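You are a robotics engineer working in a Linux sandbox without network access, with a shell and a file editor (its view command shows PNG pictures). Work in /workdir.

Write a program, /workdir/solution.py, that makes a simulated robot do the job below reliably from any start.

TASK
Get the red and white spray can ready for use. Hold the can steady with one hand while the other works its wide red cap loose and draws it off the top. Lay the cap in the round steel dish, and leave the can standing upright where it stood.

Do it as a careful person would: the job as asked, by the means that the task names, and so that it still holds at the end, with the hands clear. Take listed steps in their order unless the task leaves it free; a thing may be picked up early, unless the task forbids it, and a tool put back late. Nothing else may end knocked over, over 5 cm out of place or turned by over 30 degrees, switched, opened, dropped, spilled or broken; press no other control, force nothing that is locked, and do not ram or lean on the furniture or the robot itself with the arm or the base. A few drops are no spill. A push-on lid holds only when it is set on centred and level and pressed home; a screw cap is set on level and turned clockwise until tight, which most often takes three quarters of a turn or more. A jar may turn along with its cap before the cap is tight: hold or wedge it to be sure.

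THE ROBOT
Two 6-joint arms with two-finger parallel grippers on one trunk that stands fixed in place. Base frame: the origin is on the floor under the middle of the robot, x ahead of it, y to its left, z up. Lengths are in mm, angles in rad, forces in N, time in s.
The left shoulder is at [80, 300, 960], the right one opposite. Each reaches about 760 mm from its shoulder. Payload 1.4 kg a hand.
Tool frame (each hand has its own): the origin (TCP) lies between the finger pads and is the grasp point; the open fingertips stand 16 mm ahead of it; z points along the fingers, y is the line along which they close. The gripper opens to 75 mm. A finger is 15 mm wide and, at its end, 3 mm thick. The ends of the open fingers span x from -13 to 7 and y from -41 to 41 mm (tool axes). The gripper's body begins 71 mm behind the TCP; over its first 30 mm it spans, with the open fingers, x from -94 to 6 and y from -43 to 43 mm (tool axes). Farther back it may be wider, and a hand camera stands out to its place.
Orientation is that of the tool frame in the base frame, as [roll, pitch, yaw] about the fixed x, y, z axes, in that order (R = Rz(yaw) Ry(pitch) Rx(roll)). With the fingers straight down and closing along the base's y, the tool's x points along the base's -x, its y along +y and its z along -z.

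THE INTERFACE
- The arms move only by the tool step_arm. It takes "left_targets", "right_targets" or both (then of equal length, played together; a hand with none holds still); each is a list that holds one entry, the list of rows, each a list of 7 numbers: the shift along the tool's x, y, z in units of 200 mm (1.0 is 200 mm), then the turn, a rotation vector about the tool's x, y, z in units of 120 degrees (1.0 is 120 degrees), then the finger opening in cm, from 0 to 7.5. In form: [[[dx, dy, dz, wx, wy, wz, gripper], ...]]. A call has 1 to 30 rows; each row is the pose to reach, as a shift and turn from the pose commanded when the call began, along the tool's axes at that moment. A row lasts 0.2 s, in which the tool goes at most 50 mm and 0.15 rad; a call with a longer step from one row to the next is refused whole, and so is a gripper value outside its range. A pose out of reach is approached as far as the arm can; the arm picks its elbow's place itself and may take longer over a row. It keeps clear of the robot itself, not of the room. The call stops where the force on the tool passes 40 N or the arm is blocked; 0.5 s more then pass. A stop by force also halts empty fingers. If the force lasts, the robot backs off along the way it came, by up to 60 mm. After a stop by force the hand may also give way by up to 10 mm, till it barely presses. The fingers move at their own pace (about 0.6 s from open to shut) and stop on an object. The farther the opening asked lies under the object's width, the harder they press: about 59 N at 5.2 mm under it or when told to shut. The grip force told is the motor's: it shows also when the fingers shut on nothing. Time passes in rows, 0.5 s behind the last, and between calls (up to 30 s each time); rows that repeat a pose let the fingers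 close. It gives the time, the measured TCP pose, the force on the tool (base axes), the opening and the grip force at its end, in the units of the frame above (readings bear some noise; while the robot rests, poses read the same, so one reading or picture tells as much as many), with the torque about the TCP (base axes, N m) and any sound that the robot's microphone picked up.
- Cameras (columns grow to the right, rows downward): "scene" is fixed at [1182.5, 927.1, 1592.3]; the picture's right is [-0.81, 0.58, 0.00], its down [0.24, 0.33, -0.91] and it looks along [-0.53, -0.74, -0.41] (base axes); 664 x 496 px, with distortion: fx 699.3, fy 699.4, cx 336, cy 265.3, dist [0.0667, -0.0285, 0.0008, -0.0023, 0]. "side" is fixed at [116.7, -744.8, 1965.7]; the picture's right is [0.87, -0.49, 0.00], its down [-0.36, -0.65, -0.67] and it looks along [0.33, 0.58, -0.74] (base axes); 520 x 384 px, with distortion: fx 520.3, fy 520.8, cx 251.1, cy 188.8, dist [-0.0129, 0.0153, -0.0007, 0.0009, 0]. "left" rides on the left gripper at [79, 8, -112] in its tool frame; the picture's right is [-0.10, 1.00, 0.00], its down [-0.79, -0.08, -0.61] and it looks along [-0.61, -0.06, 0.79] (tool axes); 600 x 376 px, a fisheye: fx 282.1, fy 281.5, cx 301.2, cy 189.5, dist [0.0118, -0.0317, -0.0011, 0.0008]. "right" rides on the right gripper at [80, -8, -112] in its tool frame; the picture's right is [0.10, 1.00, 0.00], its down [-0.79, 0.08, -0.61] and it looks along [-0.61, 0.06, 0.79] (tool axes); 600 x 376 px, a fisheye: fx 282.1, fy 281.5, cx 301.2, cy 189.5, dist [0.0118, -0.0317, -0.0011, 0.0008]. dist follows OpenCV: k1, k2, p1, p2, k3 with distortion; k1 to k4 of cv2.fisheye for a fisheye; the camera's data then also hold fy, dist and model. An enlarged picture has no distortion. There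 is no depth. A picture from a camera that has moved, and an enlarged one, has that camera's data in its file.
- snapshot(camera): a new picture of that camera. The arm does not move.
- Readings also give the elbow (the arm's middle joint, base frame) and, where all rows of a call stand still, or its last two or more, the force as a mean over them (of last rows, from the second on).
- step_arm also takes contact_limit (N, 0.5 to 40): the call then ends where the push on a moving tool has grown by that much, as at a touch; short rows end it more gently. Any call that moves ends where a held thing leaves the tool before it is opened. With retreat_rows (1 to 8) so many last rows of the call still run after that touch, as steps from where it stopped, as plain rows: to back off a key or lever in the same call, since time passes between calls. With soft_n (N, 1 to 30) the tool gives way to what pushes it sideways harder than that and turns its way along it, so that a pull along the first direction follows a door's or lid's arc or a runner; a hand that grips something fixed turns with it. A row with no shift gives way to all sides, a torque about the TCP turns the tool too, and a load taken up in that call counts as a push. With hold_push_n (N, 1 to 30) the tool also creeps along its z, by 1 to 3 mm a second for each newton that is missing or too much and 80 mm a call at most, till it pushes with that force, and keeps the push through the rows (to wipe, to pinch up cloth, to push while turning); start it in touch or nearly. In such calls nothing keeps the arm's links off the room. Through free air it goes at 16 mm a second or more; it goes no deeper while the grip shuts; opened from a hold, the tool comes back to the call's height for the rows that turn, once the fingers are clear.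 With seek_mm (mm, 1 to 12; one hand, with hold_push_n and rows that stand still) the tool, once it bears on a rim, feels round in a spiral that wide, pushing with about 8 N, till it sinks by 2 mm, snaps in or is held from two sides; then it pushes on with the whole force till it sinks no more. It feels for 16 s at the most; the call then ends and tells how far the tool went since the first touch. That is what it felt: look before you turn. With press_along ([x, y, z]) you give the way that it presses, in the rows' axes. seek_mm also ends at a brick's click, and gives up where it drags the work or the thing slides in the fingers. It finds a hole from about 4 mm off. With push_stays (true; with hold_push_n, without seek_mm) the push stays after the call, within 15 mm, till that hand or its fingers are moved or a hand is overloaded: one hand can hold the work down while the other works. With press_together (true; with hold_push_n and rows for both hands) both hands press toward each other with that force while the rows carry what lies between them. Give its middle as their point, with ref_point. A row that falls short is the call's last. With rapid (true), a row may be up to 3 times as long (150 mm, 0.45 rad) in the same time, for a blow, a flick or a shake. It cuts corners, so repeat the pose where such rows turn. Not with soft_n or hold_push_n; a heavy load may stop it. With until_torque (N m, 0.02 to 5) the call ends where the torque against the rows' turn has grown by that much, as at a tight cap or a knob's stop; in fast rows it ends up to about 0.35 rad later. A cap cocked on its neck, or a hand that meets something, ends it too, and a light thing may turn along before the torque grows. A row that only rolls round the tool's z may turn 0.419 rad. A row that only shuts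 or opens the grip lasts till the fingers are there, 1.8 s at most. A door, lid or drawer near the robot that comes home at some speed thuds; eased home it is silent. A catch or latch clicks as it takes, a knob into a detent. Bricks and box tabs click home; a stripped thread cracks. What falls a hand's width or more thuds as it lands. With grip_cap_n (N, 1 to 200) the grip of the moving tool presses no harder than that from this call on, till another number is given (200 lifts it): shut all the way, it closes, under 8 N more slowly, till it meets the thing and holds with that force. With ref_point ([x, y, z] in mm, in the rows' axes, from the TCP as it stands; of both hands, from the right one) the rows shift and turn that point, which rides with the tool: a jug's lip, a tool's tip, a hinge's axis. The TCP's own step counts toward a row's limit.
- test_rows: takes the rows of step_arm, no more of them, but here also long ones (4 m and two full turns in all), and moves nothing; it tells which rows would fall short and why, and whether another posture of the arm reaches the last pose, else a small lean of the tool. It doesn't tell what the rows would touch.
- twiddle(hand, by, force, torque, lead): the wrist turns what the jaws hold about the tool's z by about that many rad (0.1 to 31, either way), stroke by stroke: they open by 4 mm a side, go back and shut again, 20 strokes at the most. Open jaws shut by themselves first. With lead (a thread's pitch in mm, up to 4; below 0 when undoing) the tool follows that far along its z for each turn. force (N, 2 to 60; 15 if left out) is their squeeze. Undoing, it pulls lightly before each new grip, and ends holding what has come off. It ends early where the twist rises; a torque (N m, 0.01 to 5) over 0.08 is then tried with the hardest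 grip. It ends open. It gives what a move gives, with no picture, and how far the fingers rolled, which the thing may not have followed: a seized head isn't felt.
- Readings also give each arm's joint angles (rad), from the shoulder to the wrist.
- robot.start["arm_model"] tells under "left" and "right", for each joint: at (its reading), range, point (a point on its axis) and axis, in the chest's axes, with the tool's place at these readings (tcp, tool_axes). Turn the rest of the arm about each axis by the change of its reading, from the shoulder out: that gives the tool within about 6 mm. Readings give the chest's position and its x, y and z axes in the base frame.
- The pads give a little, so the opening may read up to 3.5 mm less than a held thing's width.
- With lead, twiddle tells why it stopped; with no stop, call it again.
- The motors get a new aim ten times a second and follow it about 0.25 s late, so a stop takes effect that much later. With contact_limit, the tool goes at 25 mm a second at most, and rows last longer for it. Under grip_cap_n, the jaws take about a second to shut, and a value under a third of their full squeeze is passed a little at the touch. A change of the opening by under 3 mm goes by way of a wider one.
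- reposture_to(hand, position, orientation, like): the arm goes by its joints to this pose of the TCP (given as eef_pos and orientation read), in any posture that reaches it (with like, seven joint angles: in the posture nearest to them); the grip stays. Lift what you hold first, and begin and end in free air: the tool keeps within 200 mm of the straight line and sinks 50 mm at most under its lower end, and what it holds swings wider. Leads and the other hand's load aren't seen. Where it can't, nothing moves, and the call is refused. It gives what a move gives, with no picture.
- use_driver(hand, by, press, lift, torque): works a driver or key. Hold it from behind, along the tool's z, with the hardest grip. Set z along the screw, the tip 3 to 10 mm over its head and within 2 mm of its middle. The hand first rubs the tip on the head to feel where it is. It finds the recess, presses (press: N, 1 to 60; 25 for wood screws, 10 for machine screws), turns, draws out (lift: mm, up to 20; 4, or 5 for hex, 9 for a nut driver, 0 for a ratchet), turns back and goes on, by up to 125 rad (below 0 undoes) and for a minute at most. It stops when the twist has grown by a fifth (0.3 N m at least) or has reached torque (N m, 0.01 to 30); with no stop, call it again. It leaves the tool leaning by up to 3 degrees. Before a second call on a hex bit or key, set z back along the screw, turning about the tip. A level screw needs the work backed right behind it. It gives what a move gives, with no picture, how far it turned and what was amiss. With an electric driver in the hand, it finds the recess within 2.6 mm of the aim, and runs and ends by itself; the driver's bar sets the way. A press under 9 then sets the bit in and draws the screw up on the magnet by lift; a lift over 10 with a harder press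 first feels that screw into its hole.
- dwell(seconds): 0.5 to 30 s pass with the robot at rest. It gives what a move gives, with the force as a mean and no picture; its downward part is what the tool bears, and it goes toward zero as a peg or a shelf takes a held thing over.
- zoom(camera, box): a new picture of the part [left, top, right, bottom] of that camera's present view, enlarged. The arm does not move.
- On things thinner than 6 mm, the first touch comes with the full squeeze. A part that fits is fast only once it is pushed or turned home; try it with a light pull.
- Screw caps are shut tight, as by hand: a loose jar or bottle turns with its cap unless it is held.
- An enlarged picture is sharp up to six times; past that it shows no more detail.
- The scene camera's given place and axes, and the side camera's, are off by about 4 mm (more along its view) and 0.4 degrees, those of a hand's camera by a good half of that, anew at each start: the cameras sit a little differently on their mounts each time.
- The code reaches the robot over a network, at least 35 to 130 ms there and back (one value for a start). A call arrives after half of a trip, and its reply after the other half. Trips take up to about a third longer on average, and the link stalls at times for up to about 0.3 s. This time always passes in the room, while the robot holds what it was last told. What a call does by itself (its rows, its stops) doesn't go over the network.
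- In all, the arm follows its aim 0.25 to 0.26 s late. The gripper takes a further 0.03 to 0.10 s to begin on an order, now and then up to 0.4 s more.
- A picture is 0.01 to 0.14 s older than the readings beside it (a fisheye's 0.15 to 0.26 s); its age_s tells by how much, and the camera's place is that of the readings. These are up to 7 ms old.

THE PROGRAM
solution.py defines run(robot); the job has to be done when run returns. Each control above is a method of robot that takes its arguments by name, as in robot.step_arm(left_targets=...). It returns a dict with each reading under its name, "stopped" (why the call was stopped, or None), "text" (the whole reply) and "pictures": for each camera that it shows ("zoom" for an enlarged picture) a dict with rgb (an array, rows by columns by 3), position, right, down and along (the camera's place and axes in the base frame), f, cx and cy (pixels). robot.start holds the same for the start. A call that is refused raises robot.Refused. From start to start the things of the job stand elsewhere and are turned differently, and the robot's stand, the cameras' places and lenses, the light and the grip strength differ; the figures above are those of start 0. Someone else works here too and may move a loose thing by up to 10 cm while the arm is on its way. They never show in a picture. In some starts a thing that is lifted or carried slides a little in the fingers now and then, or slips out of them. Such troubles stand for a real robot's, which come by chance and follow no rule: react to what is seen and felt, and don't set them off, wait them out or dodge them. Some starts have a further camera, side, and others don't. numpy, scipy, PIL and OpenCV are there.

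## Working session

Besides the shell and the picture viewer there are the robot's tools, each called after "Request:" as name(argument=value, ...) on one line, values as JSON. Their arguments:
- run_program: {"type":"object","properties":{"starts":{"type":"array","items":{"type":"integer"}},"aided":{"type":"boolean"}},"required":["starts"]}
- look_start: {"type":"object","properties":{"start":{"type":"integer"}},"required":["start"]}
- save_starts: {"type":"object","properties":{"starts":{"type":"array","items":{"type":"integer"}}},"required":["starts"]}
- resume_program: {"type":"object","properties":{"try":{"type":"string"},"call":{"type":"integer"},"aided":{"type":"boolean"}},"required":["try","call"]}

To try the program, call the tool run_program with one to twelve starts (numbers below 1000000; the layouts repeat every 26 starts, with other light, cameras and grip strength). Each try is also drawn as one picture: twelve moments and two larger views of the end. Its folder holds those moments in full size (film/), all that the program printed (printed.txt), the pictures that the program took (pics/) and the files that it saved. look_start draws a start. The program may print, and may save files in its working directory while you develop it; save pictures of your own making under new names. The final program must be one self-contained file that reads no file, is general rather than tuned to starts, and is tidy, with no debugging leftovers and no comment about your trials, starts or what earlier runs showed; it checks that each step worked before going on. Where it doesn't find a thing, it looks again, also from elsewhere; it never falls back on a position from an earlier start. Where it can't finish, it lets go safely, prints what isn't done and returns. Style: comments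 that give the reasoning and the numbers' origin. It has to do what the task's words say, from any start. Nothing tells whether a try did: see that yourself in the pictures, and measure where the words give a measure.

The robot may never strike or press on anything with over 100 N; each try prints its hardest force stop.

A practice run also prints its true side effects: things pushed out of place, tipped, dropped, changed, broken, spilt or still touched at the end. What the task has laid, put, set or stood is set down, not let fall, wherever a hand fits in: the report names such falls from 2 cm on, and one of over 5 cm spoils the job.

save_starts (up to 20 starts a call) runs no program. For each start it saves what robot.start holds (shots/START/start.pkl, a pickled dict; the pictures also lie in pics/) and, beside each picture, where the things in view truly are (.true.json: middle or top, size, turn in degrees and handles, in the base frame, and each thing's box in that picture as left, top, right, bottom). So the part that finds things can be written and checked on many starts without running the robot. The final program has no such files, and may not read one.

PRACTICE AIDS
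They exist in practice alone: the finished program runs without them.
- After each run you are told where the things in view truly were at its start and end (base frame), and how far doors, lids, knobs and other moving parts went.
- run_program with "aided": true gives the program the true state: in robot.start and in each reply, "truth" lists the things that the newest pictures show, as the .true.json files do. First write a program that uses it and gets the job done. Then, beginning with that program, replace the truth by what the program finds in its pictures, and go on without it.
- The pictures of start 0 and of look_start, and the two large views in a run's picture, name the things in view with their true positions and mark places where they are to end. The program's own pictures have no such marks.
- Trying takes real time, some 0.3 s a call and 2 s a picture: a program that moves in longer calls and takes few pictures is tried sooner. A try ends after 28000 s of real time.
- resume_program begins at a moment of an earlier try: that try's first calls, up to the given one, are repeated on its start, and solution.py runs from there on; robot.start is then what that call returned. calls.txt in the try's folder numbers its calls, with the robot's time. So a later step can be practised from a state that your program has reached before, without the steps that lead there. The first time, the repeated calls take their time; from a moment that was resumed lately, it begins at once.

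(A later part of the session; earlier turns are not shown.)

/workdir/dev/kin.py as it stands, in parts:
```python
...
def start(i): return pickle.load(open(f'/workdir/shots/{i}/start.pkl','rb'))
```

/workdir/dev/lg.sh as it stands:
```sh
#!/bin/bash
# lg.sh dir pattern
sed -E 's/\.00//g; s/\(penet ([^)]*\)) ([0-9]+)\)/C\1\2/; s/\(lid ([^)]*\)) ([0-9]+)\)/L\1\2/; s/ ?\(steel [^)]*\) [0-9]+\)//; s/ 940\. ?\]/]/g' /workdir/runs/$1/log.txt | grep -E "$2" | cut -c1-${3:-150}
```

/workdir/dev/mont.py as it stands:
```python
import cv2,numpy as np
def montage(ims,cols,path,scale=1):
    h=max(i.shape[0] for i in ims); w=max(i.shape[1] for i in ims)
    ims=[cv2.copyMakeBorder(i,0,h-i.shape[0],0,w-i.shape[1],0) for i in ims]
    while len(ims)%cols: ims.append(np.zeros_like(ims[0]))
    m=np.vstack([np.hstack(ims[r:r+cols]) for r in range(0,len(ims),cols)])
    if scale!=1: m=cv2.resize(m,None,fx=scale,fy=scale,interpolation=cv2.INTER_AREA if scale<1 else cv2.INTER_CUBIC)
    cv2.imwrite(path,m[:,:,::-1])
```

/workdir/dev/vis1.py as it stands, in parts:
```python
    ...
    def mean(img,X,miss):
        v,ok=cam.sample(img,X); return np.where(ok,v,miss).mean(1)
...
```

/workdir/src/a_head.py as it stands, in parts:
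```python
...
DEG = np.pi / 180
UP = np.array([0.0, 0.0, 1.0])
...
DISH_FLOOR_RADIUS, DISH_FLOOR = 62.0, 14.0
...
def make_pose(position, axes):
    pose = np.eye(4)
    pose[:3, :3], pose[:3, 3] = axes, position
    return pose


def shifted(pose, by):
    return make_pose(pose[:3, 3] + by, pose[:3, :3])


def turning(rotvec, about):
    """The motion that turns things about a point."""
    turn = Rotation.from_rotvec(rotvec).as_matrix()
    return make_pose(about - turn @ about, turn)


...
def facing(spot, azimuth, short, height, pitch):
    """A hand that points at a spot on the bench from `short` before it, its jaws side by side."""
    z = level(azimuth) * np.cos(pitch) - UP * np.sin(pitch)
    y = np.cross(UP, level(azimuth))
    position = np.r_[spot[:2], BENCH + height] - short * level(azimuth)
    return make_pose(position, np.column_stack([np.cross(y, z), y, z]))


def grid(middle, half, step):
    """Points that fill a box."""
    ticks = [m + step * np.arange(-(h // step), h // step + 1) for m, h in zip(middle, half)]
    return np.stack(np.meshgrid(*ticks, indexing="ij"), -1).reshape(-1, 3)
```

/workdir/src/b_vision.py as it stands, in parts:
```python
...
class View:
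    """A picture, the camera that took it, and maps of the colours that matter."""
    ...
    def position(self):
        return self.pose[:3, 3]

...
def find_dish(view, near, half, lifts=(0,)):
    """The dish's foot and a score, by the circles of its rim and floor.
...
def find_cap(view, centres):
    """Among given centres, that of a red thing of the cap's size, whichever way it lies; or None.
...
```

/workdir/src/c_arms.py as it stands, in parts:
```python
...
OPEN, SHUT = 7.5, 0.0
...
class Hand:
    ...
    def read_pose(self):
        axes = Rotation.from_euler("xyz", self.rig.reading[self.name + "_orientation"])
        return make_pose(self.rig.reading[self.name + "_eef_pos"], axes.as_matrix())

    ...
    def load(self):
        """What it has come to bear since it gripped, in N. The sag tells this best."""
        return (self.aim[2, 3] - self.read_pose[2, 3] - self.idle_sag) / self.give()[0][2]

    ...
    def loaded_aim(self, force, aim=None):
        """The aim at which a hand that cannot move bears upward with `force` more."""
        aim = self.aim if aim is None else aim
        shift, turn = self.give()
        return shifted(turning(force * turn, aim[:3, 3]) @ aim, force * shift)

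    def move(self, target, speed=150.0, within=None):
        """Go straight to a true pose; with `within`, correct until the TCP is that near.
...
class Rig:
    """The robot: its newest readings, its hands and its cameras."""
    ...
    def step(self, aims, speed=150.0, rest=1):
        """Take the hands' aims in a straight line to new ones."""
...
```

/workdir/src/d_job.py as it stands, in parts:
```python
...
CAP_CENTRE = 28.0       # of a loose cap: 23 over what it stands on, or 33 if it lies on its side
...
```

```bash
cd /workdir; head -3 runs/024_start113/calls.txt; awk '{print}' runs/024_start113/calls.txt | sed -n 62,90p | cut -c1-200; echo; sed -n 14,34p runs/024_start42/calls.txt | cut -c1-200; grep -h "^move.* r " runs/02*/log.txt | sed -E 's/.*lead\[([^]]*)\].*/\1/' | awk '$3>48{print $3}' | sort -n | uniq -c
```

```text
1 0.1 s snapshot
2 2.4 s step_arm
3 3.8 s step_arm
62 69.5 s step_arm
63 69.5 s snapshot
64 71.1 s step_arm
65 72.0 s step_arm
66 73.0 s step_arm
67 73.9 s step_arm
68 74.9 s step_arm
69 76.2 s step_arm
70 77.2 s step_arm
71 78.7 s step_arm
72 79.9 s step_arm
73 81.2 s step_arm
74 82.6 s step_arm
75 83.9 s step_arm
76 85.8 s step_arm
77 87.3 s step_arm
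78 88.8 s step_arm
79 91.0 s step_arm
80 94.0 s step_arm
81 95.5 s step_arm
82 97.2 s step_arm
83 99.8 s step_arm
84 99.8 s snapshot
85 100.4 s snapshot
86 101.1 s snapshot
87 103.9 s step_arm
88 103.9 s snapshot
89 105.6 s step_arm
90 105.6 s snapshot

14 13.4 s snapshot
15 13.9 s snapshot
16 15.7 s step_arm
17 16.7 s step_arm
18 18.1 s step_arm
19 19.1 s step_arm
20 20.7 s step_arm
21 22.3 s step_arm
22 23.5 s step_arm
23 25.3 s step_arm
24 26.5 s step_arm
25 28.1 s step_arm
26 29.9 s step_arm
27 32.1 s step_arm
28 32.2 s snapshot
29 32.7 s snapshot
30 33.2 s snapshot
31 35.9 s step_arm
32 36.0 s snapshot
33 37.6 s step_arm
34 37.7 s snapshot
      5 49
      4 50
      5 51
      3 52
      1 53
      2 55
      1 57
```

```bash
cd /workdir; cat > src/x_block.py <<'E'
def DBG(*a): pass
def run(robot):
    rig=Rig(robot); left,right=rig.left,rig.right; left.opening=right.opening=SHUT
    # aims as they were in the run
    left.aim=shifted(left.read_pose,np.array([-2,1,10.])); right.aim=shifted(right.read_pose,np.array([0,0,-6.]))
    starts={h:h.position for h in (left,right)}
    q0=np.array(rig.reading['left_joint angles']); print(q0)
    for k in range(12):
        try: rig.step({left:left.loaded_aim(1.2),right:right.loaded_aim(-1.2*(k>1))},speed=40)
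        except Trouble as t: print(t); print(rig.reading['text'][:1500]); break
        T=[(x['name'][:3],x.get('centre'),x.get('tilt')) for x in rig.reading.get('truth',[]) if x['name'] in('lid','penetrating oil can')]
        print(k,np.round(left.position-starts[left],1),np.round(left.aim[:3,3]-left.position),np.round(right.position-starts[right],1),np.round(right.aim[:3,3]-right.position),np.round(rig.reading['left_ft_force']),T,'pop' in rig.reading['text'])
        if left.position[2]-starts[left][2]>15: break
E
cd src; cat a_head.py b_vision.py c_arms.py x_block.py > ../solution.py
```

```text
(no output)
```

Request:
resume_program(try="024_start113", call=71, aided=true)

```text
start 113: the program ran to its end; ended at 86 s after 6 calls; force stops 0; side effects: spray lubricant was pushed out of place; spray lubricant is still touched; spray lubricant/cap is still touched; picture: runs/025_start113/film.png
truly, at the start (base frame, mm): penetrating oil can middle [620.0, -186.0, 1021.0], turned 123.0 degrees; parts dish top [687.0, 134.0, 954.0], turned -117.0 degrees; lid middle [620.0, -186.0, 1093.0], turned 123.0 degrees; steel parts dish middle [687.0, 134.0, 961.0], turned -117.0 degrees
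truly, at the end (base frame, mm): penetrating oil can middle [630.0, 11.0, 1021.0], turned 149.0 degrees; parts dish top [687.0, 134.0, 954.0], turned -117.0 degrees; lid middle [632.0, 6.0, 1145.0], turned 148.0 degrees; steel parts dish middle [687.0, 134.0, 961.0], turned -117.0 degrees; broad plastic scraper middle [876.0, -52.0, 942.0], turned -87.0 degrees; orange flat screwdriver middle [880.0, -252.0, 953.0], turned -86.0 degrees; microfibre cloth middle [1003.0, 197.0, 943.0], its own corners [[837.0, 366.0, 944.0], [835.0, 43.0, 943.0], [1158.0, 34.0, 944.0], [1160.0, 358.0, 943.0]], 100% lying open; shaft handwheel middle [1000.0, -203.0, 1019.0], turned to -0.0 degrees (shut 0.0, open 360.0)
truly, parts that move: shaft handwheel turns from 0 (shut) to 360 (open) degrees: -0 at the start, -0 to -0 on the way, -0 at the end; hex cover bolt turns from 0 (shut) to 180 (open) degrees: 0 at the start, 0 to 0 on the way, 0 at the end
[ 0.422  0.552  0.     1.145  0.054  1.304 -0.063]
0 [0.2 0.7 0.4] [-3.  0. 20.] [0. 0. 0.] [ 0.  0. -6.] [ 3. -1. -1.] [('pen', [631.0, 7.0, 1021.0], 0), ('lid', [631.0, 7.0, 1093.0], 0)] False
1 [-0.7 -0.6  1.4] [-3.  2. 30.] [0. 0. 0.] [ 0.  0. -6.] [11. -5.  1.] [('pen', [631.0, 7.0, 1021.0], 0), ('lid', [631.0, 7.0, 1093.0], 0)] False
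2 [-0.8 -0.1  1.2] [-3.  1. 40.] [-0.1  0.5 -0.4] [ -1.  -1. -16.] [-3.  1. -8.] [('pen', [631.0, 7.0, 1021.0], 0), ('lid', [631.0, 7.0, 1093.0], 0)] False
3 [-1.4  1.   2.1] [-3.  1. 50.] [-0.9  1.5 -0.7] [ -2.  -3. -27.] [ 0. -0. -7.] [('pen', [630.0, 9.0, 1021.0], 1), ('lid', [630.0, 8.0, 1093.0], 1)] False
4 [-1.3  1.5  2.6] [-4.  0. 60.] [-0.8  3.2 -0.9] [ -4.  -6. -37.] [-2.  0. -9.] [('pen', [630.0, 9.0, 1021.0], 1), ('lid', [630.0, 9.0, 1093.0], 1)] False
5 [-2.2  1.6 53.4] [-4.  0. 20.] [ 0.3  3.  -1.5] [ -7.  -7. -47.] [ 4. -1. -0.] [('pen', [630.0, 11.0, 1021.0], 0), ('lid', [632.0, 6.0, 1145.0], 7)] True
```

```bash
cd /workdir; cat > solution.py <<'E'
def run(robot):
    print(robot.start['text'][:1800])
E
```

```text
(no output)
```

Request:
resume_program(try="024_start113", call=76)

```text
start 113: the program ran to its end; ended at 86 s after 0 calls; force stops 0; side effects: spray lubricant was pushed out of place; spray lubricant is still touched; spray lubricant/cap is still touched; picture: runs/026_start113/film.png
truly, at the start (base frame, mm): penetrating oil can middle [620.0, -186.0, 1021.0], turned 123.0 degrees; parts dish top [687.0, 134.0, 954.0], turned -117.0 degrees; lid middle [620.0, -186.0, 1093.0], turned 123.0 degrees; steel parts dish middle [687.0, 134.0, 961.0], turned -117.0 degrees
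truly, at the end (base frame, mm): penetrating oil can middle [626.0, 3.0, 1022.0], turned 148.0 degrees; parts dish top [687.0, 134.0, 954.0], turned -117.0 degrees; lid middle [626.0, 0.0, 1094.0], turned 154.0 degrees; steel parts dish middle [687.0, 134.0, 961.0], turned -117.0 degrees; broad plastic scraper middle [876.0, -52.0, 942.0], turned -87.0 degrees; orange flat screwdriver middle [880.0, -252.0, 953.0], turned -86.0 degrees; microfibre cloth middle [1003.0, 197.0, 943.0], its own corners [[837.0, 366.0, 944.0], [835.0, 43.0, 943.0], [1158.0, 34.0, 944.0], [1160.0, 358.0, 943.0]], 100% lying open; shaft handwheel middle [1000.0, -203.0, 1019.0], turned to -0.0 degrees (shut 0.0, open 360.0)
truly, parts that move: shaft handwheel turns from 0 (shut) to 360 (open) degrees: -0 at the start, -0 to -0 on the way, -0 at the end
time: 85.8
left_eef_pos: [614.7, -4.5, 1129.3]
left_orientation: [2.955, 1.363, 2.376]
left_ft_force: [-2.0, 1.8, -0.3]
left_torque: [-0.11, -0.11, 0.03]
left_width: 63.8
left_grasp_force: 57.9
left_joint angles: [0.482, 0.545, 0.0, 1.126, 0.105, 1.478, -0.058]
left_elbow: [198.9, 227.1, 1185.9]
right_eef_pos: [641.1, 14.6, 962.1]
right_orientation: [2.991, 1.368, -2.526]
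right_ft_force: [1.2, -0.1, -0.5]
right_torque: [0.0, 0.0, -0.07]
right_width: 63.8
right_grasp_force: 53.6
right_joint angles: [0.414, 0.789, 0.0, 1.395, -0.401, 1.223, -0.044]
right_elbow: [250.0, -216.8, 1146.0]
left joints allow a turn about the tool's z of: [1.92, -2.094]
right joints allow a turn about the tool's z of: [2.094, -1.92]
chest position: [0.1, 0.0, 959.8]
chest axes: [[1.0, 0.0, 0.0], [0.0, 1.0, 0.0], [0.0, 0.0, 1.0]]
stops so far: 1
stopped in row 4 (left hand): the arm was blocked; the commanded pose is now the measured one
```

```bash
cd /workdir; cat > src/x_block.py <<'E'
def DBG(*a): pass
def run(robot):
    rig=Rig(robot); left,right=rig.left,rig.right; left.opening=right.opening=SHUT
    left.aim=shifted(left.read_pose,np.array([-2,1,10.]))
    def rep(tag):
        d=np.linalg.inv(left.read_pose)@left.aim
        print(tag,np.round(left.position,1),'lead',np.round(left.aim[:3,3]-left.position),np.round(Rotation.from_matrix(d[:3,:3]).as_rotvec()/DEG,1),np.round(rig.reading['left_ft_force']),'t',rig.reading['time'])
    for name,tw,rest,speed in (('pure',0,1,40),('twist',20,1,40),('twist norest',20,0,40),('twist rest3',20,3,40)):
        base=left.aim
        for k in range(10):
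            t=(tw/2 if k==0 else tw)*(-1)**k*DEG
            try: rig.step({left:left.loaded_aim(-1.2,turning(t*UP,left.aim[:3,3])@left.aim)},speed=speed,rest=rest)
            except Trouble as e: print(name,k,e); break
            if k>2: rep(name)
        try: rig.step({left:base})
        except Trouble as e: print('back',e)
E
cd src; cat a_head.py b_vision.py c_arms.py x_block.py > ../solution.py
```

```text
(no output)
```

Request:
resume_program(try="024_start113", call=71)

```text
start 113: the program ran to its end; ended at 139 s after 44 calls; force stops 0; side effects: spray lubricant was pushed out of place; spray lubricant is still touched; spray lubricant/cap is still touched; picture: runs/027_start113/film.png
truly, at the start (base frame, mm): penetrating oil can middle [620.0, -186.0, 1021.0], turned 123.0 degrees; parts dish top [687.0, 134.0, 954.0], turned -117.0 degrees; lid middle [620.0, -186.0, 1093.0], turned 123.0 degrees; steel parts dish middle [687.0, 134.0, 961.0], turned -117.0 degrees
truly, at the end (base frame, mm): penetrating oil can middle [623.0, 2.0, 1022.0], turned 144.0 degrees; parts dish top [687.0, 134.0, 954.0], turned -117.0 degrees; lid middle [627.0, 3.0, 1094.0], turned 146.0 degrees; steel parts dish middle [687.0, 134.0, 961.0], turned -117.0 degrees; broad plastic scraper middle [876.0, -52.0, 942.0], turned -87.0 degrees; orange flat screwdriver middle [880.0, -252.0, 953.0], turned -86.0 degrees; microfibre cloth middle [1003.0, 197.0, 943.0], its own corners [[837.0, 366.0, 944.0], [835.0, 43.0, 943.0], [1158.0, 34.0, 944.0], [1160.0, 358.0, 943.0]], 100% lying open; shaft handwheel middle [1000.0, -203.0, 1019.0], turned to -0.0 degrees (shut 0.0, open 360.0)
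truly, parts that move: shaft handwheel turns from 0 (shut) to 360 (open) degrees: -0 at the start, -0 to -0 on the way, -0 at the end
  1. -39.] [-0.1  6.2 -2. ] [-4.  2.  4.] t 84.5
pure [ 620.9    2.4 1123.9] lead [  1.   1. -49.] [-0.3  7.4 -2.3] [-9.  5.  2.] t 85.6
pure [ 621.5    1.3 1123.4] lead [  1.   2. -59.] [-0.4  8.5 -2.7] [-7.  4.  6.] t 86.8
pure [6.227e+02 1.000e-01 1.123e+03] lead [  0.   3. -69.] [-0.6  9.9 -3.2] [-3.  2.  9.] t 87.9
pure [ 6.2280e+02 -9.0000e-01  1.1217e+03] lead [  1.   4. -78.] [-0.8 11.2 -3.7] [-10.   5.   6.] t 89.0
pure [ 625.2   -3.5 1121.4] lead [ -1.   7. -88.] [-1.1 12.7 -4.1] [-9.  5.  7.] t 90.2
twist [ 622.2    2.3 1125.1] lead [ -2.   1. -29.] [ 1.7  5.3 -1. ] [-11.   2.  -0.] t 97.0
twist [ 617.7   -5.9 1125.8] lead [  4.   9. -40.] [-3.8  6.7 -1.7] [0. 0. 6.] t 98.4
twist [ 623.3   -2.2 1124.2] lead [ -1.   5. -49.] [ 1.5  8.  -1.4] [-6.  0.  1.] t 99.7
twist [ 619.6   -9.5 1124.5] lead [  3.  13. -59.] [-4.6  9.5 -1.8] [-4.  3.  8.] t 101.1
twist [ 625.    -7.1 1123. ] lead [ -2.  10. -69.] [ 1.2 10.7 -2. ] [-13.   3.   3.] t 102.4
twist [ 622.9  -13.4 1123.5] lead [  1.  16. -80.] [-5.3 12.3 -2.2] [-6.  3.  8.] t 103.8
twist [ 627.6  -11.3 1122.2] lead [ -3.  14. -89.] [ 0.9 13.5 -2.5] [-7.  1.  5.] t 105.1
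twist norest [6.2170e+02 4.0000e-01 1.1257e+03] lead [ -1.   3. -29.] [2.4 5.2 0.1] [-7.  1.  0.] t 111.1
twist norest [ 617.3   -7.8 1126. ] lead [  4.  11. -40.] [-5.2  6.7 -0.9] [3. 1. 6.] t 112.2
twist norest [ 623.9   -3.4 1124.3] lead [ -2.   7. -49.] [ 1.9  7.7 -0.6] [-8.  1.  0.] t 113.3
twist norest [ 619.1  -10.3 1125.1] lead [  4.  14. -60.] [-5.7  9.5 -1.4] [-2.  4.  9.] t 114.5
twist norest [ 624.8   -7.3 1123.3] lead [ -2.  10. -69.] [ 1.6 10.7 -1.5] [-8.  0.  2.] t 115.7
twist norest [ 622.5  -13.6 1123.9] lead [  1.  17. -80.] [-6.2 12.2 -2. ] [-2.  3.  9.] t 116.8
twist norest [ 628.3  -11.4 1122.6] lead [ -4.  14. -89.] [ 1.3 13.4 -1.9] [-5. -0.  6.] t 117.9
twist rest3 [ 620.9   -1.4 1125.3] lead [ -0.   5. -29.] [ 1.1  5.1 -0.3] [-6.  2. -0.] t 126.5
twist rest3 [ 618.3   -7.1 1126.2] lead [  3.  11. -40.] [-4.1  6.6  0. ] [-3.  3.  5.] t 128.4
twist rest3 [ 622.5   -3.7 1124.5] lead [ -1.   7. -49.] [ 1.1  7.7 -0.9] [-4.  0.  2.] t 130.2
twist rest3 [ 620.6   -9.5 1125.3] lead [  2.  13. -60.] [-4.4  9.3 -0.6] [0. 0. 9.] t 131.9
twist rest3 [ 624.5   -7.2 1123.3] lead [ -1.  10. -69.] [ 0.8 10.8 -1.5] [-7.  0.  4.] t 133.7
twist rest3 [ 623.5  -11.2 1124. ] lead [  1.  14. -80.] [-4.5 12.4 -1.1] [-0.  1. 11.] t 135.4
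twist rest3 [ 627.9  -11.5 1122.1] lead [ -3.  14. -89.] [ 0.5 13.5 -2.3] [-6.  0.  6.] t 137.3
```

```bash
cd /workdir; cat > src/x_block.py <<'E'
def DBG(*a): pass
np.set_printoptions(suppress=True,precision=2,linewidth=200)
def run(robot):
    rig=Rig(robot); left,right=rig.left,rig.right; right.opening=SHUT
    right.error=make_pose([22.32,1.17,17.23],Rotation.from_rotvec(np.radians([0.41,4.16,4.12])).as_matrix())
    right.aim=shifted(right.read_pose,np.array([1,1,-4.])); base=right.aim
    def rep(tag):
        d=np.linalg.inv(right.read_pose)@right.aim
        print(tag,np.round(right.position,1),'lead',np.round(right.aim[:3,3]-right.read_pose[:3,3]),np.round(Rotation.from_matrix(d[:3,:3]).as_rotvec()/DEG,1),np.round(rig.reading['right_ft_force']),'t',rig.reading['time'])
    T=facing(np.array([628.59,-19.78,940]),26*DEG,-3,122,10*DEG)
    for name,speed in (('same',60),('same',60),('slow',20),('fast',150)):
        try:
            rig.step({right:right.loaded_aim(5)},speed=60); rep('load')
            for k in range(3): right.move(T,speed=speed); rep(name)
        except Trouble as e: print(name,k,e); rep('after'); base=right.aim; continue
        rig.step({right:base},speed=40)
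E
cd src; cat a_head.py b_vision.py c_arms.py x_block.py > ../solution.py
```

```text
(no output)
```

Request:
resume_program(try="024_start42", call=20)

```text
start 42: the program ran to its end; ended at 43 s after 15 calls; force stops 0; side effects: spray lubricant is still touched; picture: runs/028_start42/film.png
truly, at the start (base frame, mm): penetrating oil can middle [624.0, -28.0, 1021.0], turned 90.0 degrees; parts dish top [631.0, 122.0, 954.0], turned -106.0 degrees; steel parts dish middle [631.0, 122.0, 961.0], turned -106.0 degrees; lid middle [624.0, -28.0, 1093.0], turned 90.0 degrees
truly, at the end (base frame, mm): penetrating oil can middle [618.0, -30.0, 1023.0], turned 90.0 degrees; parts dish top [631.0, 122.0, 954.0], turned -106.0 degrees; lid middle [623.0, -28.0, 1095.0], turned 90.0 degrees; steel parts dish middle [631.0, 122.0, 961.0], turned -106.0 degrees; broad plastic scraper middle [826.0, -2.0, 942.0], turned -87.0 degrees; orange flat screwdriver middle [830.0, -202.0, 953.0], turned -86.0 degrees; shaft handwheel middle [950.0, -153.0, 1019.0], turned to -0.0 degrees (shut 0.0, open 360.0); microfibre cloth middle [953.0, 247.0, 943.0], its own corners [[787.0, 416.0, 944.0], [785.0, 93.0, 943.0], [1108.0, 84.0, 944.0], [1110.0, 408.0, 943.0]], 100% lying open; hex cover bolt middle [896.0, -382.0, 1037.0], turned to 0.0 degrees (shut 0.0, open 180.0)
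truly, parts that move: shaft handwheel turns from 0 (shut) to 360 (open) degrees: -0 at the start, -0 to -0 on the way, -0 at the end; hex cover bolt turns from 0 (shut) to 180 (open) degrees: 0 at the start, 0 to 0 on the way, 0 at the end
load [ 631.4  -18.6 1042.6] lead [ 2.  2. 37.] [ 0.4 -6.3  0. ] [-4. -2. -4.] t 22.3
same [ 631.9  -17.8 1051. ] lead [ 1.  2. 48.] [ 0.7 -7.7 -0.2] [-3. -2. -5.] t 23.5
same 1 a move was stopped (stopped in row 2 (right hand): the arm was blocked; the commanded pose is now the measured one)
after [ 629.5  -19.4 1041.6] lead [0. 0. 0.] [-0.  0. -0.] [-1. -1. -1.] t 25.1
load [ 630.5  -20.2 1046.4] lead [ 1.  2. 39.] [ 0.3 -5.2 -0. ] [-2. -0. -6.] t 26.7
same 0 a move was stopped (stopped in row 3 (right hand): the arm was blocked; the commanded pose is now the measured one)
after [ 628.6  -20.1 1041.5] lead [0. 0. 0.] [0. 0. 0.] [-1. -1. -1.] t 28.4
load [ 629.8  -19.9 1047.4] lead [ 1.  1. 38.] [ 0.3 -4.8  0. ] [-1. -1. -6.] t 30.0
slow [ 633.3  -18.  1061.2] lead [-1.  0. 38.] [ 0.2 -5.1  0.1] [ 3.  1. -3.] t 31.6
slow [ 632.4  -18.1 1066.9] lead [-2. -0. 34.] [ 0.1 -4.7  0.3] [11.  5. -2.] t 32.6
slow [ 631.9  -18.6 1062.9] lead [-2. -0. 33.] [ 0.2 -4.5  0.4] [ 7.  3. -3.] t 33.8
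load [ 627.8  -20.6 1051.3] lead [ 3.  2. 34.] [ 0.1 -4.7  0.1] [-4. -2. -6.] t 37.6
fast [ 631.9  -18.3 1063.9] lead [ 3.  1. 32.] [ 0.  -4.7  0.3] [-5. -4. -8.] t 38.7
fast [ 633.   -17.7 1066.4] lead [ 1.  1. 27.] [ 0.1 -4.1  0.1] [ 1.  1. -3.] t 39.7
fast [ 632.3  -17.5 1064.5] lead [ 0. -0. 25.] [ 0.2 -3.7  0.1] [ 2.  1. -4.] t 40.7
```

```bash
cd /workdir; cat > src/x_block.py <<'E'
def DBG(*a): pass
np.set_printoptions(suppress=True,precision=2,linewidth=200)
def run(robot):
    rig=Rig(robot); left,right=rig.left,rig.right; right.opening=SHUT
    right.error=make_pose([22.32,1.17,17.23],Rotation.from_rotvec(np.radians([0.41,4.16,4.12])).as_matrix())
    right.aim=shifted(right.read_pose,np.array([1,1,-4.])); base=right.aim
    def rep(tag):
        d=np.linalg.inv(right.read_pose)@right.aim
        print(tag,np.round(right.position,1),'lead',np.round(right.aim[:3,3]-right.read_pose[:3,3]),np.round(Rotation.from_matrix(d[:3,:3]).as_rotvec()/DEG,1),np.round(rig.reading['right_ft_force']),'t',rig.reading['time'])
    T=facing(np.array([628.59,-19.78,940]),26*DEG,-3,122,10*DEG)
    step=rig.step
    for name,rest in (('rest8',8),('rest0',0),('rest8',8),('rest0',0),('rest1',1),('rest1',1)):
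        try:
            step({right:right.loaded_aim(5)},speed=60); rep('load')
            rig.step=lambda a,s: step(a,s,rest)
            for k in range(2): right.move(T,speed=60); rep(name)
        except Trouble as e: print(name,k,e); rep('after'); base=right.aim; continue
        step({right:base},speed=40)
E
cd src; cat a_head.py b_vision.py c_arms.py x_block.py > ../solution.py
```

```text
(no output)
```

Request:
resume_program(try="024_start42", call=20)

```text
start 42: the program ran to its end; ended at 58 s after 24 calls; force stops 0; side effects: spray lubricant is still touched; spray lubricant/cap is still touched; picture: runs/029_start42/film.png
truly, at the start (base frame, mm): penetrating oil can middle [624.0, -28.0, 1021.0], turned 90.0 degrees; parts dish top [631.0, 122.0, 954.0], turned -106.0 degrees; steel parts dish middle [631.0, 122.0, 961.0], turned -106.0 degrees; lid middle [624.0, -28.0, 1093.0], turned 90.0 degrees
truly, at the end (base frame, mm): penetrating oil can middle [621.0, -28.0, 1021.0], turned 89.0 degrees; parts dish top [631.0, 122.0, 954.0], turned -106.0 degrees; lid middle [621.0, -29.0, 1093.0], turned 89.0 degrees; steel parts dish middle [631.0, 122.0, 961.0], turned -106.0 degrees; broad plastic scraper middle [826.0, -2.0, 942.0], turned -87.0 degrees; orange flat screwdriver middle [830.0, -202.0, 953.0], turned -86.0 degrees; shaft handwheel middle [950.0, -153.0, 1019.0], turned to -0.0 degrees (shut 0.0, open 360.0); microfibre cloth middle [953.0, 247.0, 943.0], its own corners [[787.0, 416.0, 944.0], [785.0, 93.0, 943.0], [1108.0, 84.0, 944.0], [1110.0, 408.0, 943.0]], 100% lying open; hex cover bolt middle [896.0, -382.0, 1037.0], turned to 0.0 degrees (shut 0.0, open 180.0)
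truly, parts that move: shaft handwheel turns from 0 (shut) to 360 (open) degrees: -0 at the start, -0 to -0 on the way, -0 at the end; hex cover bolt turns from 0 (shut) to 180 (open) degrees: 0 at the start, 0 to 0 on the way, 0 at the end
load [ 631.4  -18.6 1042.6] lead [ 2.  2. 37.] [ 0.4 -6.3  0. ] [-4. -2. -4.] t 22.3
rest8 [ 635.6  -16.7 1072.7] lead [-1.  1. 27.] [ 0.4 -4.5  0.1] [ 2.  2. -1.] t 24.9
rest8 [ 633.4  -17.  1072.5] lead [-3. -0. 17.] [ 0.3 -2.7  0.1] [ 5.  2. -1.] t 27.4
load [ 635.3  -16.5 1072.8] lead [-2.  0.  9.] [-0.  -1.4  0.2] [-1. -1. -2.] t 31.2
rest0 [ 633.5  -17.  1071.4] lead [-3. -1.  0.] [-0.2  0.4  0.4] [ 2.  1. -0.] t 32.0
rest0 [ 633.   -17.5 1070.8] lead [-4. -2. -8.] [-0.2  1.6  0.5] [2. 1. 0.] t 32.8
load [ 634.7  -16.  1072.5] lead [-1. -0.  9.] [-0.1 -1.7  0.1] [-2. -1. -2.] t 36.0
rest8 [ 633.7  -17.9 1071.5] lead [-3. -1.  0.] [-0.2  0.3  0.2] [ 1.  1. -2.] t 38.4
rest8 [ 632.6  -17.  1071. ] lead [-3. -2. -8.] [-0.1  2.   0.3] [ 0. -0. -2.] t 40.8
load [ 634.5  -16.5 1072.8] lead [-1.  0.  9.] [-0.1 -1.7  0.1] [ 3.  1. -2.] t 44.0
rest0 [ 632.8  -16.8 1071.3] lead [-2. -1.  0.] [0.  0.3 0.3] [-2. -2. -2.] t 44.9
rest0 [ 632.3  -17.8 1070.7] lead [-2. -2. -8.] [0.1 1.4 0.3] [ 2.  1. -0.] t 45.7
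load [ 634.6  -16.3 1072.3] lead [-1. -0. 10.] [-0.  -1.7  0.1] [ 2.  0. -1.] t 48.9
rest1 [ 633.2  -17.6 1071.3] lead [-2. -1.  1.] [-0.   0.2  0.2] [ 0.  0. -1.] t 49.9
rest1 [ 632.8  -17.7 1070.8] lead [-3. -1. -8.] [-0.1  1.7  0.3] [ 1.  0. -2.] t 50.9
load [ 634.3  -16.  1072.4] lead [-1. -0.  9.] [ 0.  -1.7  0.1] [-1. -1. -2.] t 54.1
rest1 [ 632.7  -17.  1071.2] lead [-1. -1.  1.] [0.1 0.2 0.2] [-1.  0. -2.] t 55.1
rest1 [ 632.9  -18.1 1070.3] lead [-2. -2. -7.] [0.1 1.4 0.2] [-2. -1. -1.] t 56.2
```

```bash
cd /workdir; grep -n "jaws t.* r \|sight t.* r " runs/024_start113/log.txt | sed -n 5,12p | cut -c1-200; cat > src/x_block.py <<'E'
def DBG(*a): pass
np.set_printoptions(suppress=True,precision=1,linewidth=200)
def run(robot):
    rig=Rig(robot); left,right=rig.left,rig.right; left.opening=right.opening=SHUT
    left.aim=shifted(left.read_pose,np.array([-2,1,10.])); right.aim=shifted(right.read_pose,np.array([0,0,-6.]))
    starts={h:h.position for h in (left,right)}
    def rep(tag):
        print(tag,*[x for h in (left,right) for x in (h.position-starts[h],'lead',np.round(h.aim[:3,3]-h.read_pose[:3,3]),np.round(rig.reading[h.name+'_ft_force']))],'pop' in rig.reading['text'])
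    for trial in range(3):
      for stroke in range(8):
        twist=(10 if stroke==0 else 20)*(-1)**stroke*DEG
        aims={left:left.loaded_aim(1.2,turning(twist*UP,left.aim[:3,3])@left.aim),right:right.loaded_aim(-1.2 if stroke>1 else 0)}
        try: rig.step({h:shifted(a,(starts[h]-h.position)*[.5,.5,0]) for h,a in aims.items()},speed=40,rest=1 if stroke<4 else 6)
        except Trouble as e: print(stroke,e); break
        if stroke>2: rep(stroke)
        if left.position[2]-starts[left][2]>12: return
E
cd src; cat a_head.py b_vision.py c_arms.py x_block.py > ../solution.py
```

```text
37:jaws t19 r [625.5 -187.5 1041.6] [11.9 9.9 -0.3] w65.0 F[-4 -2 0] lead[2 -2 -3]
66:jaws t41 r [635. 5.7 1043.7] [40.1 8.4 -0.3] w74.9 F[0 1 0] lead[2 4 -3]
71:sight t45 r [429.8 -106.1 1138.7] [28.4 49.5 -0.3] w74.9 F[-3 -3 -4] lead[0 0 0] [630.43 3.41 940. ] [-7.29 -0.06 -9.03] [-0.05 -1.64 0.05]
85:sight t49 r [515.2 -94.7 1074. ] [39. 32.5 -1. ] w74.9 F[1 0 3] lead[2 -1 -8] [639.17 4.04 940. ] [-3.82 -0.05 -6.49] [1.2 -3.8 -0.04]
89:sight t51 r [569.6 -58.8 1037.6] [39.7 27.9 -0.3] w74.9 F[-5 -2 -2] lead[3 4 0] [636.15 6.21 940. ] [-3.99 -0.05 -6.59] [1.23 -3.99 -0.08]
93:sight t53 r [613.6 -12.4 1042.2] [40.1 10.7 0.2] w74.9 F[2 0 2] lead[-2 2 -7] [635.9 4.97 940. ] [-8.36 0.01 -7.66] [1.27 -3.07 -0.25]
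97:jaws t65 r [638.1 7.6 970.6] [40.1 10. 0.1] w64.6 F[0 -1 2] lead[0 0 -8]
119:jaws t96 r [637.7 10.2 971.7] [42.6 8.4 1.1] w74.9 F[1 0 0] lead[0 0 0]
```

Request:
resume_program(try="024_start113", call=71)

```text
start 113: the program ran to its end; ended at 86 s after 5 calls; force stops 0; side effects: spray lubricant was pushed out of place; spray lubricant is still touched; spray lubricant/cap is still touched; picture: runs/030_start113/film.png
truly, at the start (base frame, mm): penetrating oil can middle [620.0, -186.0, 1021.0], turned 123.0 degrees; parts dish top [687.0, 134.0, 954.0], turned -117.0 degrees; lid middle [620.0, -186.0, 1093.0], turned 123.0 degrees; steel parts dish middle [687.0, 134.0, 961.0], turned -117.0 degrees
truly, at the end (base frame, mm): penetrating oil can middle [626.0, 4.0, 1022.0], turned 146.0 degrees; parts dish top [687.0, 134.0, 954.0], turned -117.0 degrees; lid middle [634.0, 4.0, 1126.0], turned 157.0 degrees; steel parts dish middle [687.0, 134.0, 961.0], turned -117.0 degrees; broad plastic scraper middle [876.0, -52.0, 942.0], turned -87.0 degrees; orange flat screwdriver middle [880.0, -252.0, 953.0], turned -86.0 degrees; microfibre cloth middle [1003.0, 197.0, 943.0], its own corners [[837.0, 366.0, 944.0], [835.0, 43.0, 943.0], [1158.0, 34.0, 944.0], [1160.0, 358.0, 943.0]], 100% lying open; shaft handwheel middle [1000.0, -203.0, 1019.0], turned to -0.0 degrees (shut 0.0, open 360.0)
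truly, parts that move: shaft handwheel turns from 0 (shut) to 360 (open) degrees: -0 at the start, -0 to -0 on the way, -0 at the end
3 [3.9 4.8 2. ] lead [-4. -2. 50.] [-6.  1. -9.] [ 3.1 -1.1  0.3] lead [ -4.  -4. -28.] [-6. -1.  2.] False
4 [ 0.3 -2.1 34.9] lead [-3.  2. 27.] [ 2. -1. -2.] [ 0.1  1.2 -1. ] lead [ -4.  -6. -37.] [-1. -0.  5.] True
```

```bash
cd /workdir; dev/lg.sh 023_start109 '^(home|survey|can|snap .* (scene|side))' 170 | tail -32; cat dev/homes.py; python3 dev/homes.py 23 24
```

```text
can 0.47 0.71 [538.79 -123.83] [-0. -0. 1.] [551.62 -117.12]
can 0.41 0.72 [538.83 -123.8] [-0. -0. 1.] [575.62 -99.12]
can 0.27 0.72 [538.93 -123.76] [-0. -0. 1.] [527.62 -135.12]
can 0.24 0.26 [571.2 -74.41] [0. -0. 1.] [551.62 -75.12]
snap 12 scene ()
can 0.84 0.58 [535.7 -107.34] [0. 0. 1.] [539.62 -117.12]
can 0.57 0.52 [536.05 -107.78] [-0. 0. 1.] [551.62 -147.12]
can 0.52 0.55 [535.87 -107.44] [0. 0. 1.] [527.62 -87.12]
can 0.81 0.75 [550.99 -122.12 937.67] [0.01 0.01 1. ] [581.62 -111.12]
can 0.82 0.87 [551.09 -120.04 940.38] [0. -0. 1.] [576.33 -109.14 946. ]
can 0.73 0.84 [554.69 -120. 940.19] [-0.02 -0.01 1. ] [563.17 -114.45 952. ]
can 0.93 0.80 [560. -133.32 945.94] [-0.03 -0.01 1. ] [558.18 -139.38 946. ]
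can 0.63 0.96 [551.72 -118.93 941.87] [0. -0.01 1. ] [558.18 -127.38 946. ]
can 0.98 0.87 [543.59 -125.2 941.02] [-0.02 -0.01 1. ] [570.18 -115.38 922. ]
survey [540.83 -129.75] 478.83
snap 22 side ()
can 0.56 0.73 [538.31 -123.08] [-0. -0. 1.] [540.83 -123.75]
snap 23 scene ()
can 0.37 0.57 [535.89 -108.9] [0. 0. 1.] [540.83 -117.75]
can 0.35 0.60 [561.56 -162.28] [0. -0. 1.] [558.83 -159.75]
home [-8.49 -6.52 0. ] ([-21.47 20.85 0. ] [4.49 -33.89 0. ]) [-29.43 12. 0. ] 12.78
can 0.97 0.80 [544.93 -126.48 938.07] [0.02 0. 1. ] [564.83 -111.75 928. ]
can 0.98 0.83 [547.23 -123.22 940.17] [-0. -0. 1.] [559.82 -114.38 934. ]
can 0.49 0.77 [546.05 -123.18 939.82] [0.01 0. 1. ] [546.69 -123.6]
can 0.97 0.89 [555.94 -122.42 944.21] [-0.04 0. 1. ] [585.65 -110.39 922. ]
survey [549.41 -122.01] 477.41
snap 28 side ()
can 0.56 0.77 [549.46 -114.24] [-0. -0. 1.] [549.41 -110.01]
snap 29 scene ()
can 0.56 0.56 [547.06 -100.59] [0. 0. 1.] [549.41 -104.01]
can 0.33 0.61 [572.84 -151.9] [0. 0. 1.] [579.41 -158.01]
home [2.73 3.09 -0. ] ([-10.32 29.69 -0. ] [15.77 -23.51 0. ]) [-20.85 19.74 -0. ] 0
import glob,re,sys,numpy as np
D=[];N=[0,0,0];two=[]
for d in sorted(glob.glob('/workdir/runs/0*_*')):
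    n=int(d.split('/')[-1][:3])
    if not int(sys.argv[1])<=n<=int(sys.argv[2]) or n in(21,22): continue
    try: L=open(d+'/log.txt').read().split('\n')
    except: continue
    for l in L:
        if l.startswith('home'):
            v=[np.array(x.split(),float)[:2] for x in re.findall(r'\[([^\]]*)\]',l)]
            N[len(v)-2]+=1
            if len(v)==2: print('hand only',d.split('/')[-1],v[0])
            if len(v)==4: two.append(np.linalg.norm(v[1]-v[2]))
            for x in v[1:-1]:
                e=np.linalg.norm(x-v[-1]); D.append(e)
                if e>17: print(d.split('/')[-1],x,v[-1])
print('cams 0/1/2',N,'fixed vs hand',np.percentile(D,[50,90,97,100]).round(1),'two cams',np.percentile(two,[50,90,97,100]).round(1))
023_start101 [-123.84   30.96] [-139.12   23.3 ]
023_start101 [4.28 5.17] [-13.11  -2.85]
023_start101 [3.66 4.65] [-13.11  -2.85]
023_start102 [2.66 4.43] [-14.36   0.28]
023_start102 [2.5  4.66] [-14.36   0.28]
023_start104 [  3.55 143.54] [-27.95 130.01]
023_start104 [  2.18 143.19] [-27.95 130.01]
023_start104 [-0.41  5.74] [-19.68  -4.39]
023_start104 [-1.48  4.76] [-19.68  -4.39]
023_start105 [-89.84  18.92] [-107.38   12.76]
023_start105 [6.3  2.81] [-16.09  -8.99]
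023_start108 [  7.27 208.41] [ -0.66 193.06]
023_start109 [  4.49 -33.89] [-29.43  12.  ]
023_start109 [ 15.77 -23.51] [-20.85  19.74]
023_start110 [ 25.88 132.61] [  2.2  126.33]
023_start110 [ 24.4  129.62] [  2.2  126.33]
023_start110 [2.14 2.33] [-17.09   0.4 ]
023_start110 [0.68 0.74] [-17.09   0.4 ]
024_start104 [  1.44 147.33] [-23.24 138.77]
024_start104 [4.0000e-02 1.4714e+02] [-23.24 138.77]
024_start104 [0.17 7.85] [-23.58  -0.92]
024_start104 [-0.99  6.84] [-23.58  -0.92]
024_start113 [  3.88 193.71] [ -2.65 177.2 ]
cams 0/1/2 [0, 8, 36] fixed vs hand [13.  24.5 33.8 57.1] two cams [ 1.5  6.5 57.  60.6]
```

```bash
cd /workdir; cat > dev/surv.py <<'E'
import glob,re,sys,numpy as np
rows=[]
for d in sorted(glob.glob('/workdir/runs/0*_*')):
    n=int(d.split('/')[-1][:3])
    if not int(sys.argv[1])<=n<=int(sys.argv[2]) or n in(21,22): continue
    try: L=open(d+'/log.txt').read().split('\n')
    except: continue
    T=None;out=[];capped=1
    for l in L:
        if l.startswith('laying'): capped=0
        if l.startswith('snap'):
            m=re.search(r'penet \(([^)]*)\)',l); T=np.array(m.group(1).split(),float) if m else None
        if l.startswith('survey') and T is not None:
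            v=np.array(re.findall(r'-?[\d.]+',l),float); e=v[3]; te=min((480,530,580),key=lambda t:abs(t-e))
            out.append((capped,v[0]-T[0],v[1]-T[1],e-te,v[0]-e-(T[0]-te)))
    if len(out)>1:
        o=np.array(out)
        for r in o[1:]: rows.append(np.r_[r[0],r[1:]-o[0,1:]])
        if n==24: print(d.split('/')[-1],' | '.join(' '.join('%.0f'%x for x in r) for r in o))
R=np.array(rows)
for c in (1,0):
    r=R[R[:,0]==c]; print('capped',c,len(r),'dx dy dedge drel mean',r[:,1:].mean(0).round(1),'sd',r[:,1:].std(0).round(1),'max',abs(r[:,1:]).max(0).round(0))
E
python3 dev/surv.py 18 24; python3 dev/surv.py 24 24 | tail -2
```

```text
024_start104 1 20 7 19 1 | 1 -2 3 -3 1 | 0 -4 -3 -4 0 | 0 -3 -2 -2 -1
024_start105 1 9 -2 9 0 | 1 3 -4 5 -2 | 0 1 -5 1 0 | 0 8 -3 6 2
024_start109 1 5 1 6 -1 | 1 7 -1 7 0 | 0 -4 -8 -1 -3 | 0 -5 -8 -2 -3
024_start110 1 12 2 16 -4 | 1 10 9 13 -3 | 0 2 4 4 -2 | 0 6 0 10 -4
024_start113 1 6 4 6 0 | 1 1 -7 2 -1 | 1 5 -5 5 0 | 1 2 -7 1 1 | 1 2 -7 3 -1 | 0 1 -12 2 -1 | 0 -3 -5 -3 0
024_start114 1 4 5 5 -1 | 1 3 4 5 -2 | 1 -2 5 -0 -2 | 0 -5 3 -3 -2 | 0 -5 7 -3 -2
024_start115 1 6 -5 8 -2 | 1 1 -8 2 -1 | 0 -1 -9 -0 -1 | 0 -1 -7 3 -4
024_start116 1 3 -2 3 0 | 1 4 -3 5 -1 | 0 -7 -4 -7 -0 | 0 -8 -4 -5 -3
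024_start118 1 10 1 9 1 | 1 9 -2 10 -1 | 0 1 -7 2 -1 | 0 1 -5 4 -3
024_start42 1 0 3 -2 2 | 1 1 2 1 0 | 0 -5 -3 -5 0
capped 1 33 dx dy dedge drel mean [-3.6 -3.5 -3.2 -0.4] sd [6.  3.8 5.9 1.4] max [22. 11. 22.  4.]
capped 0 69 dx dy dedge drel mean [-8.5 -5.3 -7.9 -0.7] sd [6.1 3.6 5.8 1.4] max [24. 16. 23.  4.]
capped 1 14 dx dy dedge drel mean [-3.9 -3.7 -3.4 -0.5] sd [5.6 4.6 5.8 1.1] max [22. 11. 22.  2.]
capped 0 19 dx dy dedge drel mean [-9.8 -5.1 -8.8 -0.9] sd [5.3 4.3 5.2 1.5] max [24. 16. 23.  4.]
```

```bash
cd /workdir; cat > dev/errmag.py <<'E'
import glob,re,sys,numpy as np
E={'l':[], 'r':[]}; ch=[]
for d in sorted(glob.glob('/workdir/runs/0*_*')):
    n=int(d.split('/')[-1][:3])
    if not int(sys.argv[1])<=n<=int(sys.argv[2]) or n in(21,22): continue
    try: L=open(d+'/log.txt').read().split('\n')
    except: continue
    can=None
    for l in L:
        if l.startswith('survey'): can=np.array(re.findall(r'-?[\d.]+',l),float)[:2]; k=0
        if l.startswith('sight'):
            v=[np.array(x.split(),float) for x in re.findall(r'\[([^\]]*)\]',l)]
            h=l.split()[2]; E[h].append((np.linalg.norm(v[-2]),np.linalg.norm(v[-1])))
            if h=='r' and can is not None and v[1][1]<45:
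                ch.append((k,np.linalg.norm(v[-3][:2]-can))); k+=1
for h in E: print(h,len(E[h]),np.percentile(E[h],[50,90,99,100],axis=0).round(1).T)
ch=np.array(ch)
for k in range(3): print(k,np.percentile(ch[ch[:,0]==k,1],[50,90,99,100]).round(1))
E
python3 dev/errmag.py 18 24; python3 dev/errmag.py 24 24
```

```text
l 110 [[13.3 27.3 33.  33.2]
 [ 2.8  5.   7.1  7.3]]
r 533 [[ 6.8 17.6 29.5 38.5]
 [ 3.   5.   7.2  7.8]]
0 [ 4.8  8.7 12.5 14.6]
1 [ 5.9 11.6 16.3 17.3]
2 [ 6.6 15.4 16.9 16.9]
l 26 [[14.9 32.2 32.9 33. ]
 [ 3.8  5.1  6.8  6.9]]
r 142 [[10.4 23.3 29.3 30. ]
 [ 3.4  6.4  7.4  7.4]]
0 [ 4.6  8.  12.5 12.7]
1 [ 5.5  8.7 12.6 12.8]
2 [ 6.2 12.6 16.2 16.6]
```

```bash
cd /workdir; cat src/lib.py; cat src/drop.py; cat > src/t_after.py <<'E'
from lib import *
import glob,re,pickle
for d in sorted(glob.glob('/workdir/runs/02[034]_*')+glob.glob('/workdir/runs/019_*')):
    L=open(d+'/log.txt').read().split('\n')
    ks=[i for i,l in enumerate(L) if l.startswith('cap ')]
    if not ks: continue
    i=ks[-1]; k=int(L[i-1].split()[1]); cap=np.array(re.findall(r'-?[\d.]+',L[i]),float)
    r=pickle.load(open(d+'/s%02d_left.pkl'%k,'rb')); v=View(r['pictures']['left'])
    prev=[l for l in L[:i] if l.startswith('dish')][-1]
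    dish,score=find_dish(v,cap[1:],(110,110),np.arange(-36,37,4))
    c=find_cap(v,grid(dish+(DISH_FLOOR+CAP_CENTRE)*UP,(48,48,4),4))
    print(d[-12:],'%.2f'%score,prev[-6:],np.round(dish[2]),None if c is None else np.round(c-dish),end=' | ' )
    print()
E
cd src; python3 t_after.py
```

```text
import sys,glob,pickle; sys.path.insert(0,'/workdir/dev')
from mont import montage
QUIET=[False]
def DBG(*a):
    if not QUIET[0]: print('   ',*[np.round(x,2) if isinstance(x,(float,np.ndarray,np.floating)) else x for x in a])
for _f in ('a_head','b_vision','c_arms'): exec(open('/workdir/src/%s.py'%_f).read())
np.set_printoptions(precision=2,suppress=True,linewidth=200)
EDGE=dict(zip(range(26),[580,530,480,530,530,480,480,480,530,580,530,530,480,530,480,480,530,480,530,580,580,530,530,530,530,580]))
def tru(rep,name):
    for x in rep.get('truth',[]):
        if x['name']==name: return np.array(x['centre'],float)


# dev only: opens the left fingers at some moment after the cap is off, once
_step0=_Spy.step_arm
def _step(s,**kw):
    if not hasattr(s,'_when'):
        h=int(s.start['pictures']['scene']['rgb'].astype(int).sum()); s._when=WHEN[h%len(WHEN)]; s._n=None; DBG('DROP at',s._when); s._done=False
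    if s._n is not None and 'left_targets' in kw and not s._done:
        rows=kw['left_targets'][0]; far=np.hypot(rows[-1][1],rows[-1][2])*200>45
        if far: s._n+=1
        if (s._when[0]==0 and np.abs(rows[-1][0])*200>15) or (far and s._n==s._when[0]):
            rows+= [list(rows[-1]) for _ in range(3)]; k=int((len(rows)-4)*s._when[1])
            for r in rows[k:k+3]: r[6]=7.5
            DBG('DROP'); s._done=True
    r=_step0(s,**kw)
    if 'heard: pop' in r['text'] and s._n is None: s._n=0
    return r
_Spy.step_arm=_step
WHEN=[(0,0.3),(0,0.6),(1,0.9),(2,0.3),(2,0.5)]
    dish (array([624.01, 216.36, 932.  ]), np.float64(0.4468125280879792))Traceback (most recent call last):
  File "/workdir/src/t_after.py", line 11, in <module>
    c=find_cap(v,grid(dish+(DISH_FLOOR+CAP_CENTRE)*UP,(48,48,4),4))
                                       ^^^^^^^^^^
NameError: name 'CAP_CENTRE' is not defined
```

```bash
cd /workdir/src; sed -i 's/^import glob,re,pickle/import glob,re,pickle; QUIET[0]=True; CAP_CENTRE=28/' t_after.py; python3 t_after.py
```

```text
023_start100 0.45  0.60) 932.0 [-9.  1. 40.] | 
023_start101 0.55  0.59) 972.0 None | 
023_start102 0.40  0.62) 976.0 None | 
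023_start103 0.52  0.59) 964.0 None | 
023_start104 0.48  0.56) 948.0 [-10.   4.  38.] | 
023_start105 0.42  0.58) 972.0 None | 
023_start106 0.44  0.57) 956.0 None | 
023_start107 0.44  0.55) 956.0 None | 
023_start108 0.43  0.59) 976.0 None | 
023_start109 0.41  0.53) 944.0 None | 
023_start110 0.42  0.59) 976.0 None | 
023_start112 0.43  0.60) 952.0 None | 
024_start104 0.40  0.54) 948.0 [-6.  9. 39.] | 
024_start105 0.41  0.57) 972.0 None | 
024_start109 0.40  0.52) 948.0 None | 
024_start110 0.37  0.59) 976.0 None | 
024_start113 0.46  0.58) 976.0 None | 
024_start114 0.43  0.61) 944.0 [-9. 10. 39.] | 
024_start115 0.40  0.57) 976.0 None | 
024_start116 0.52  0.57) 976.0 None | 
024_start118 0.32  0.56) 960.0 [ 9. -1. 41.] | 
/024_start42 0.49  0.52) 952.0 None | 
```

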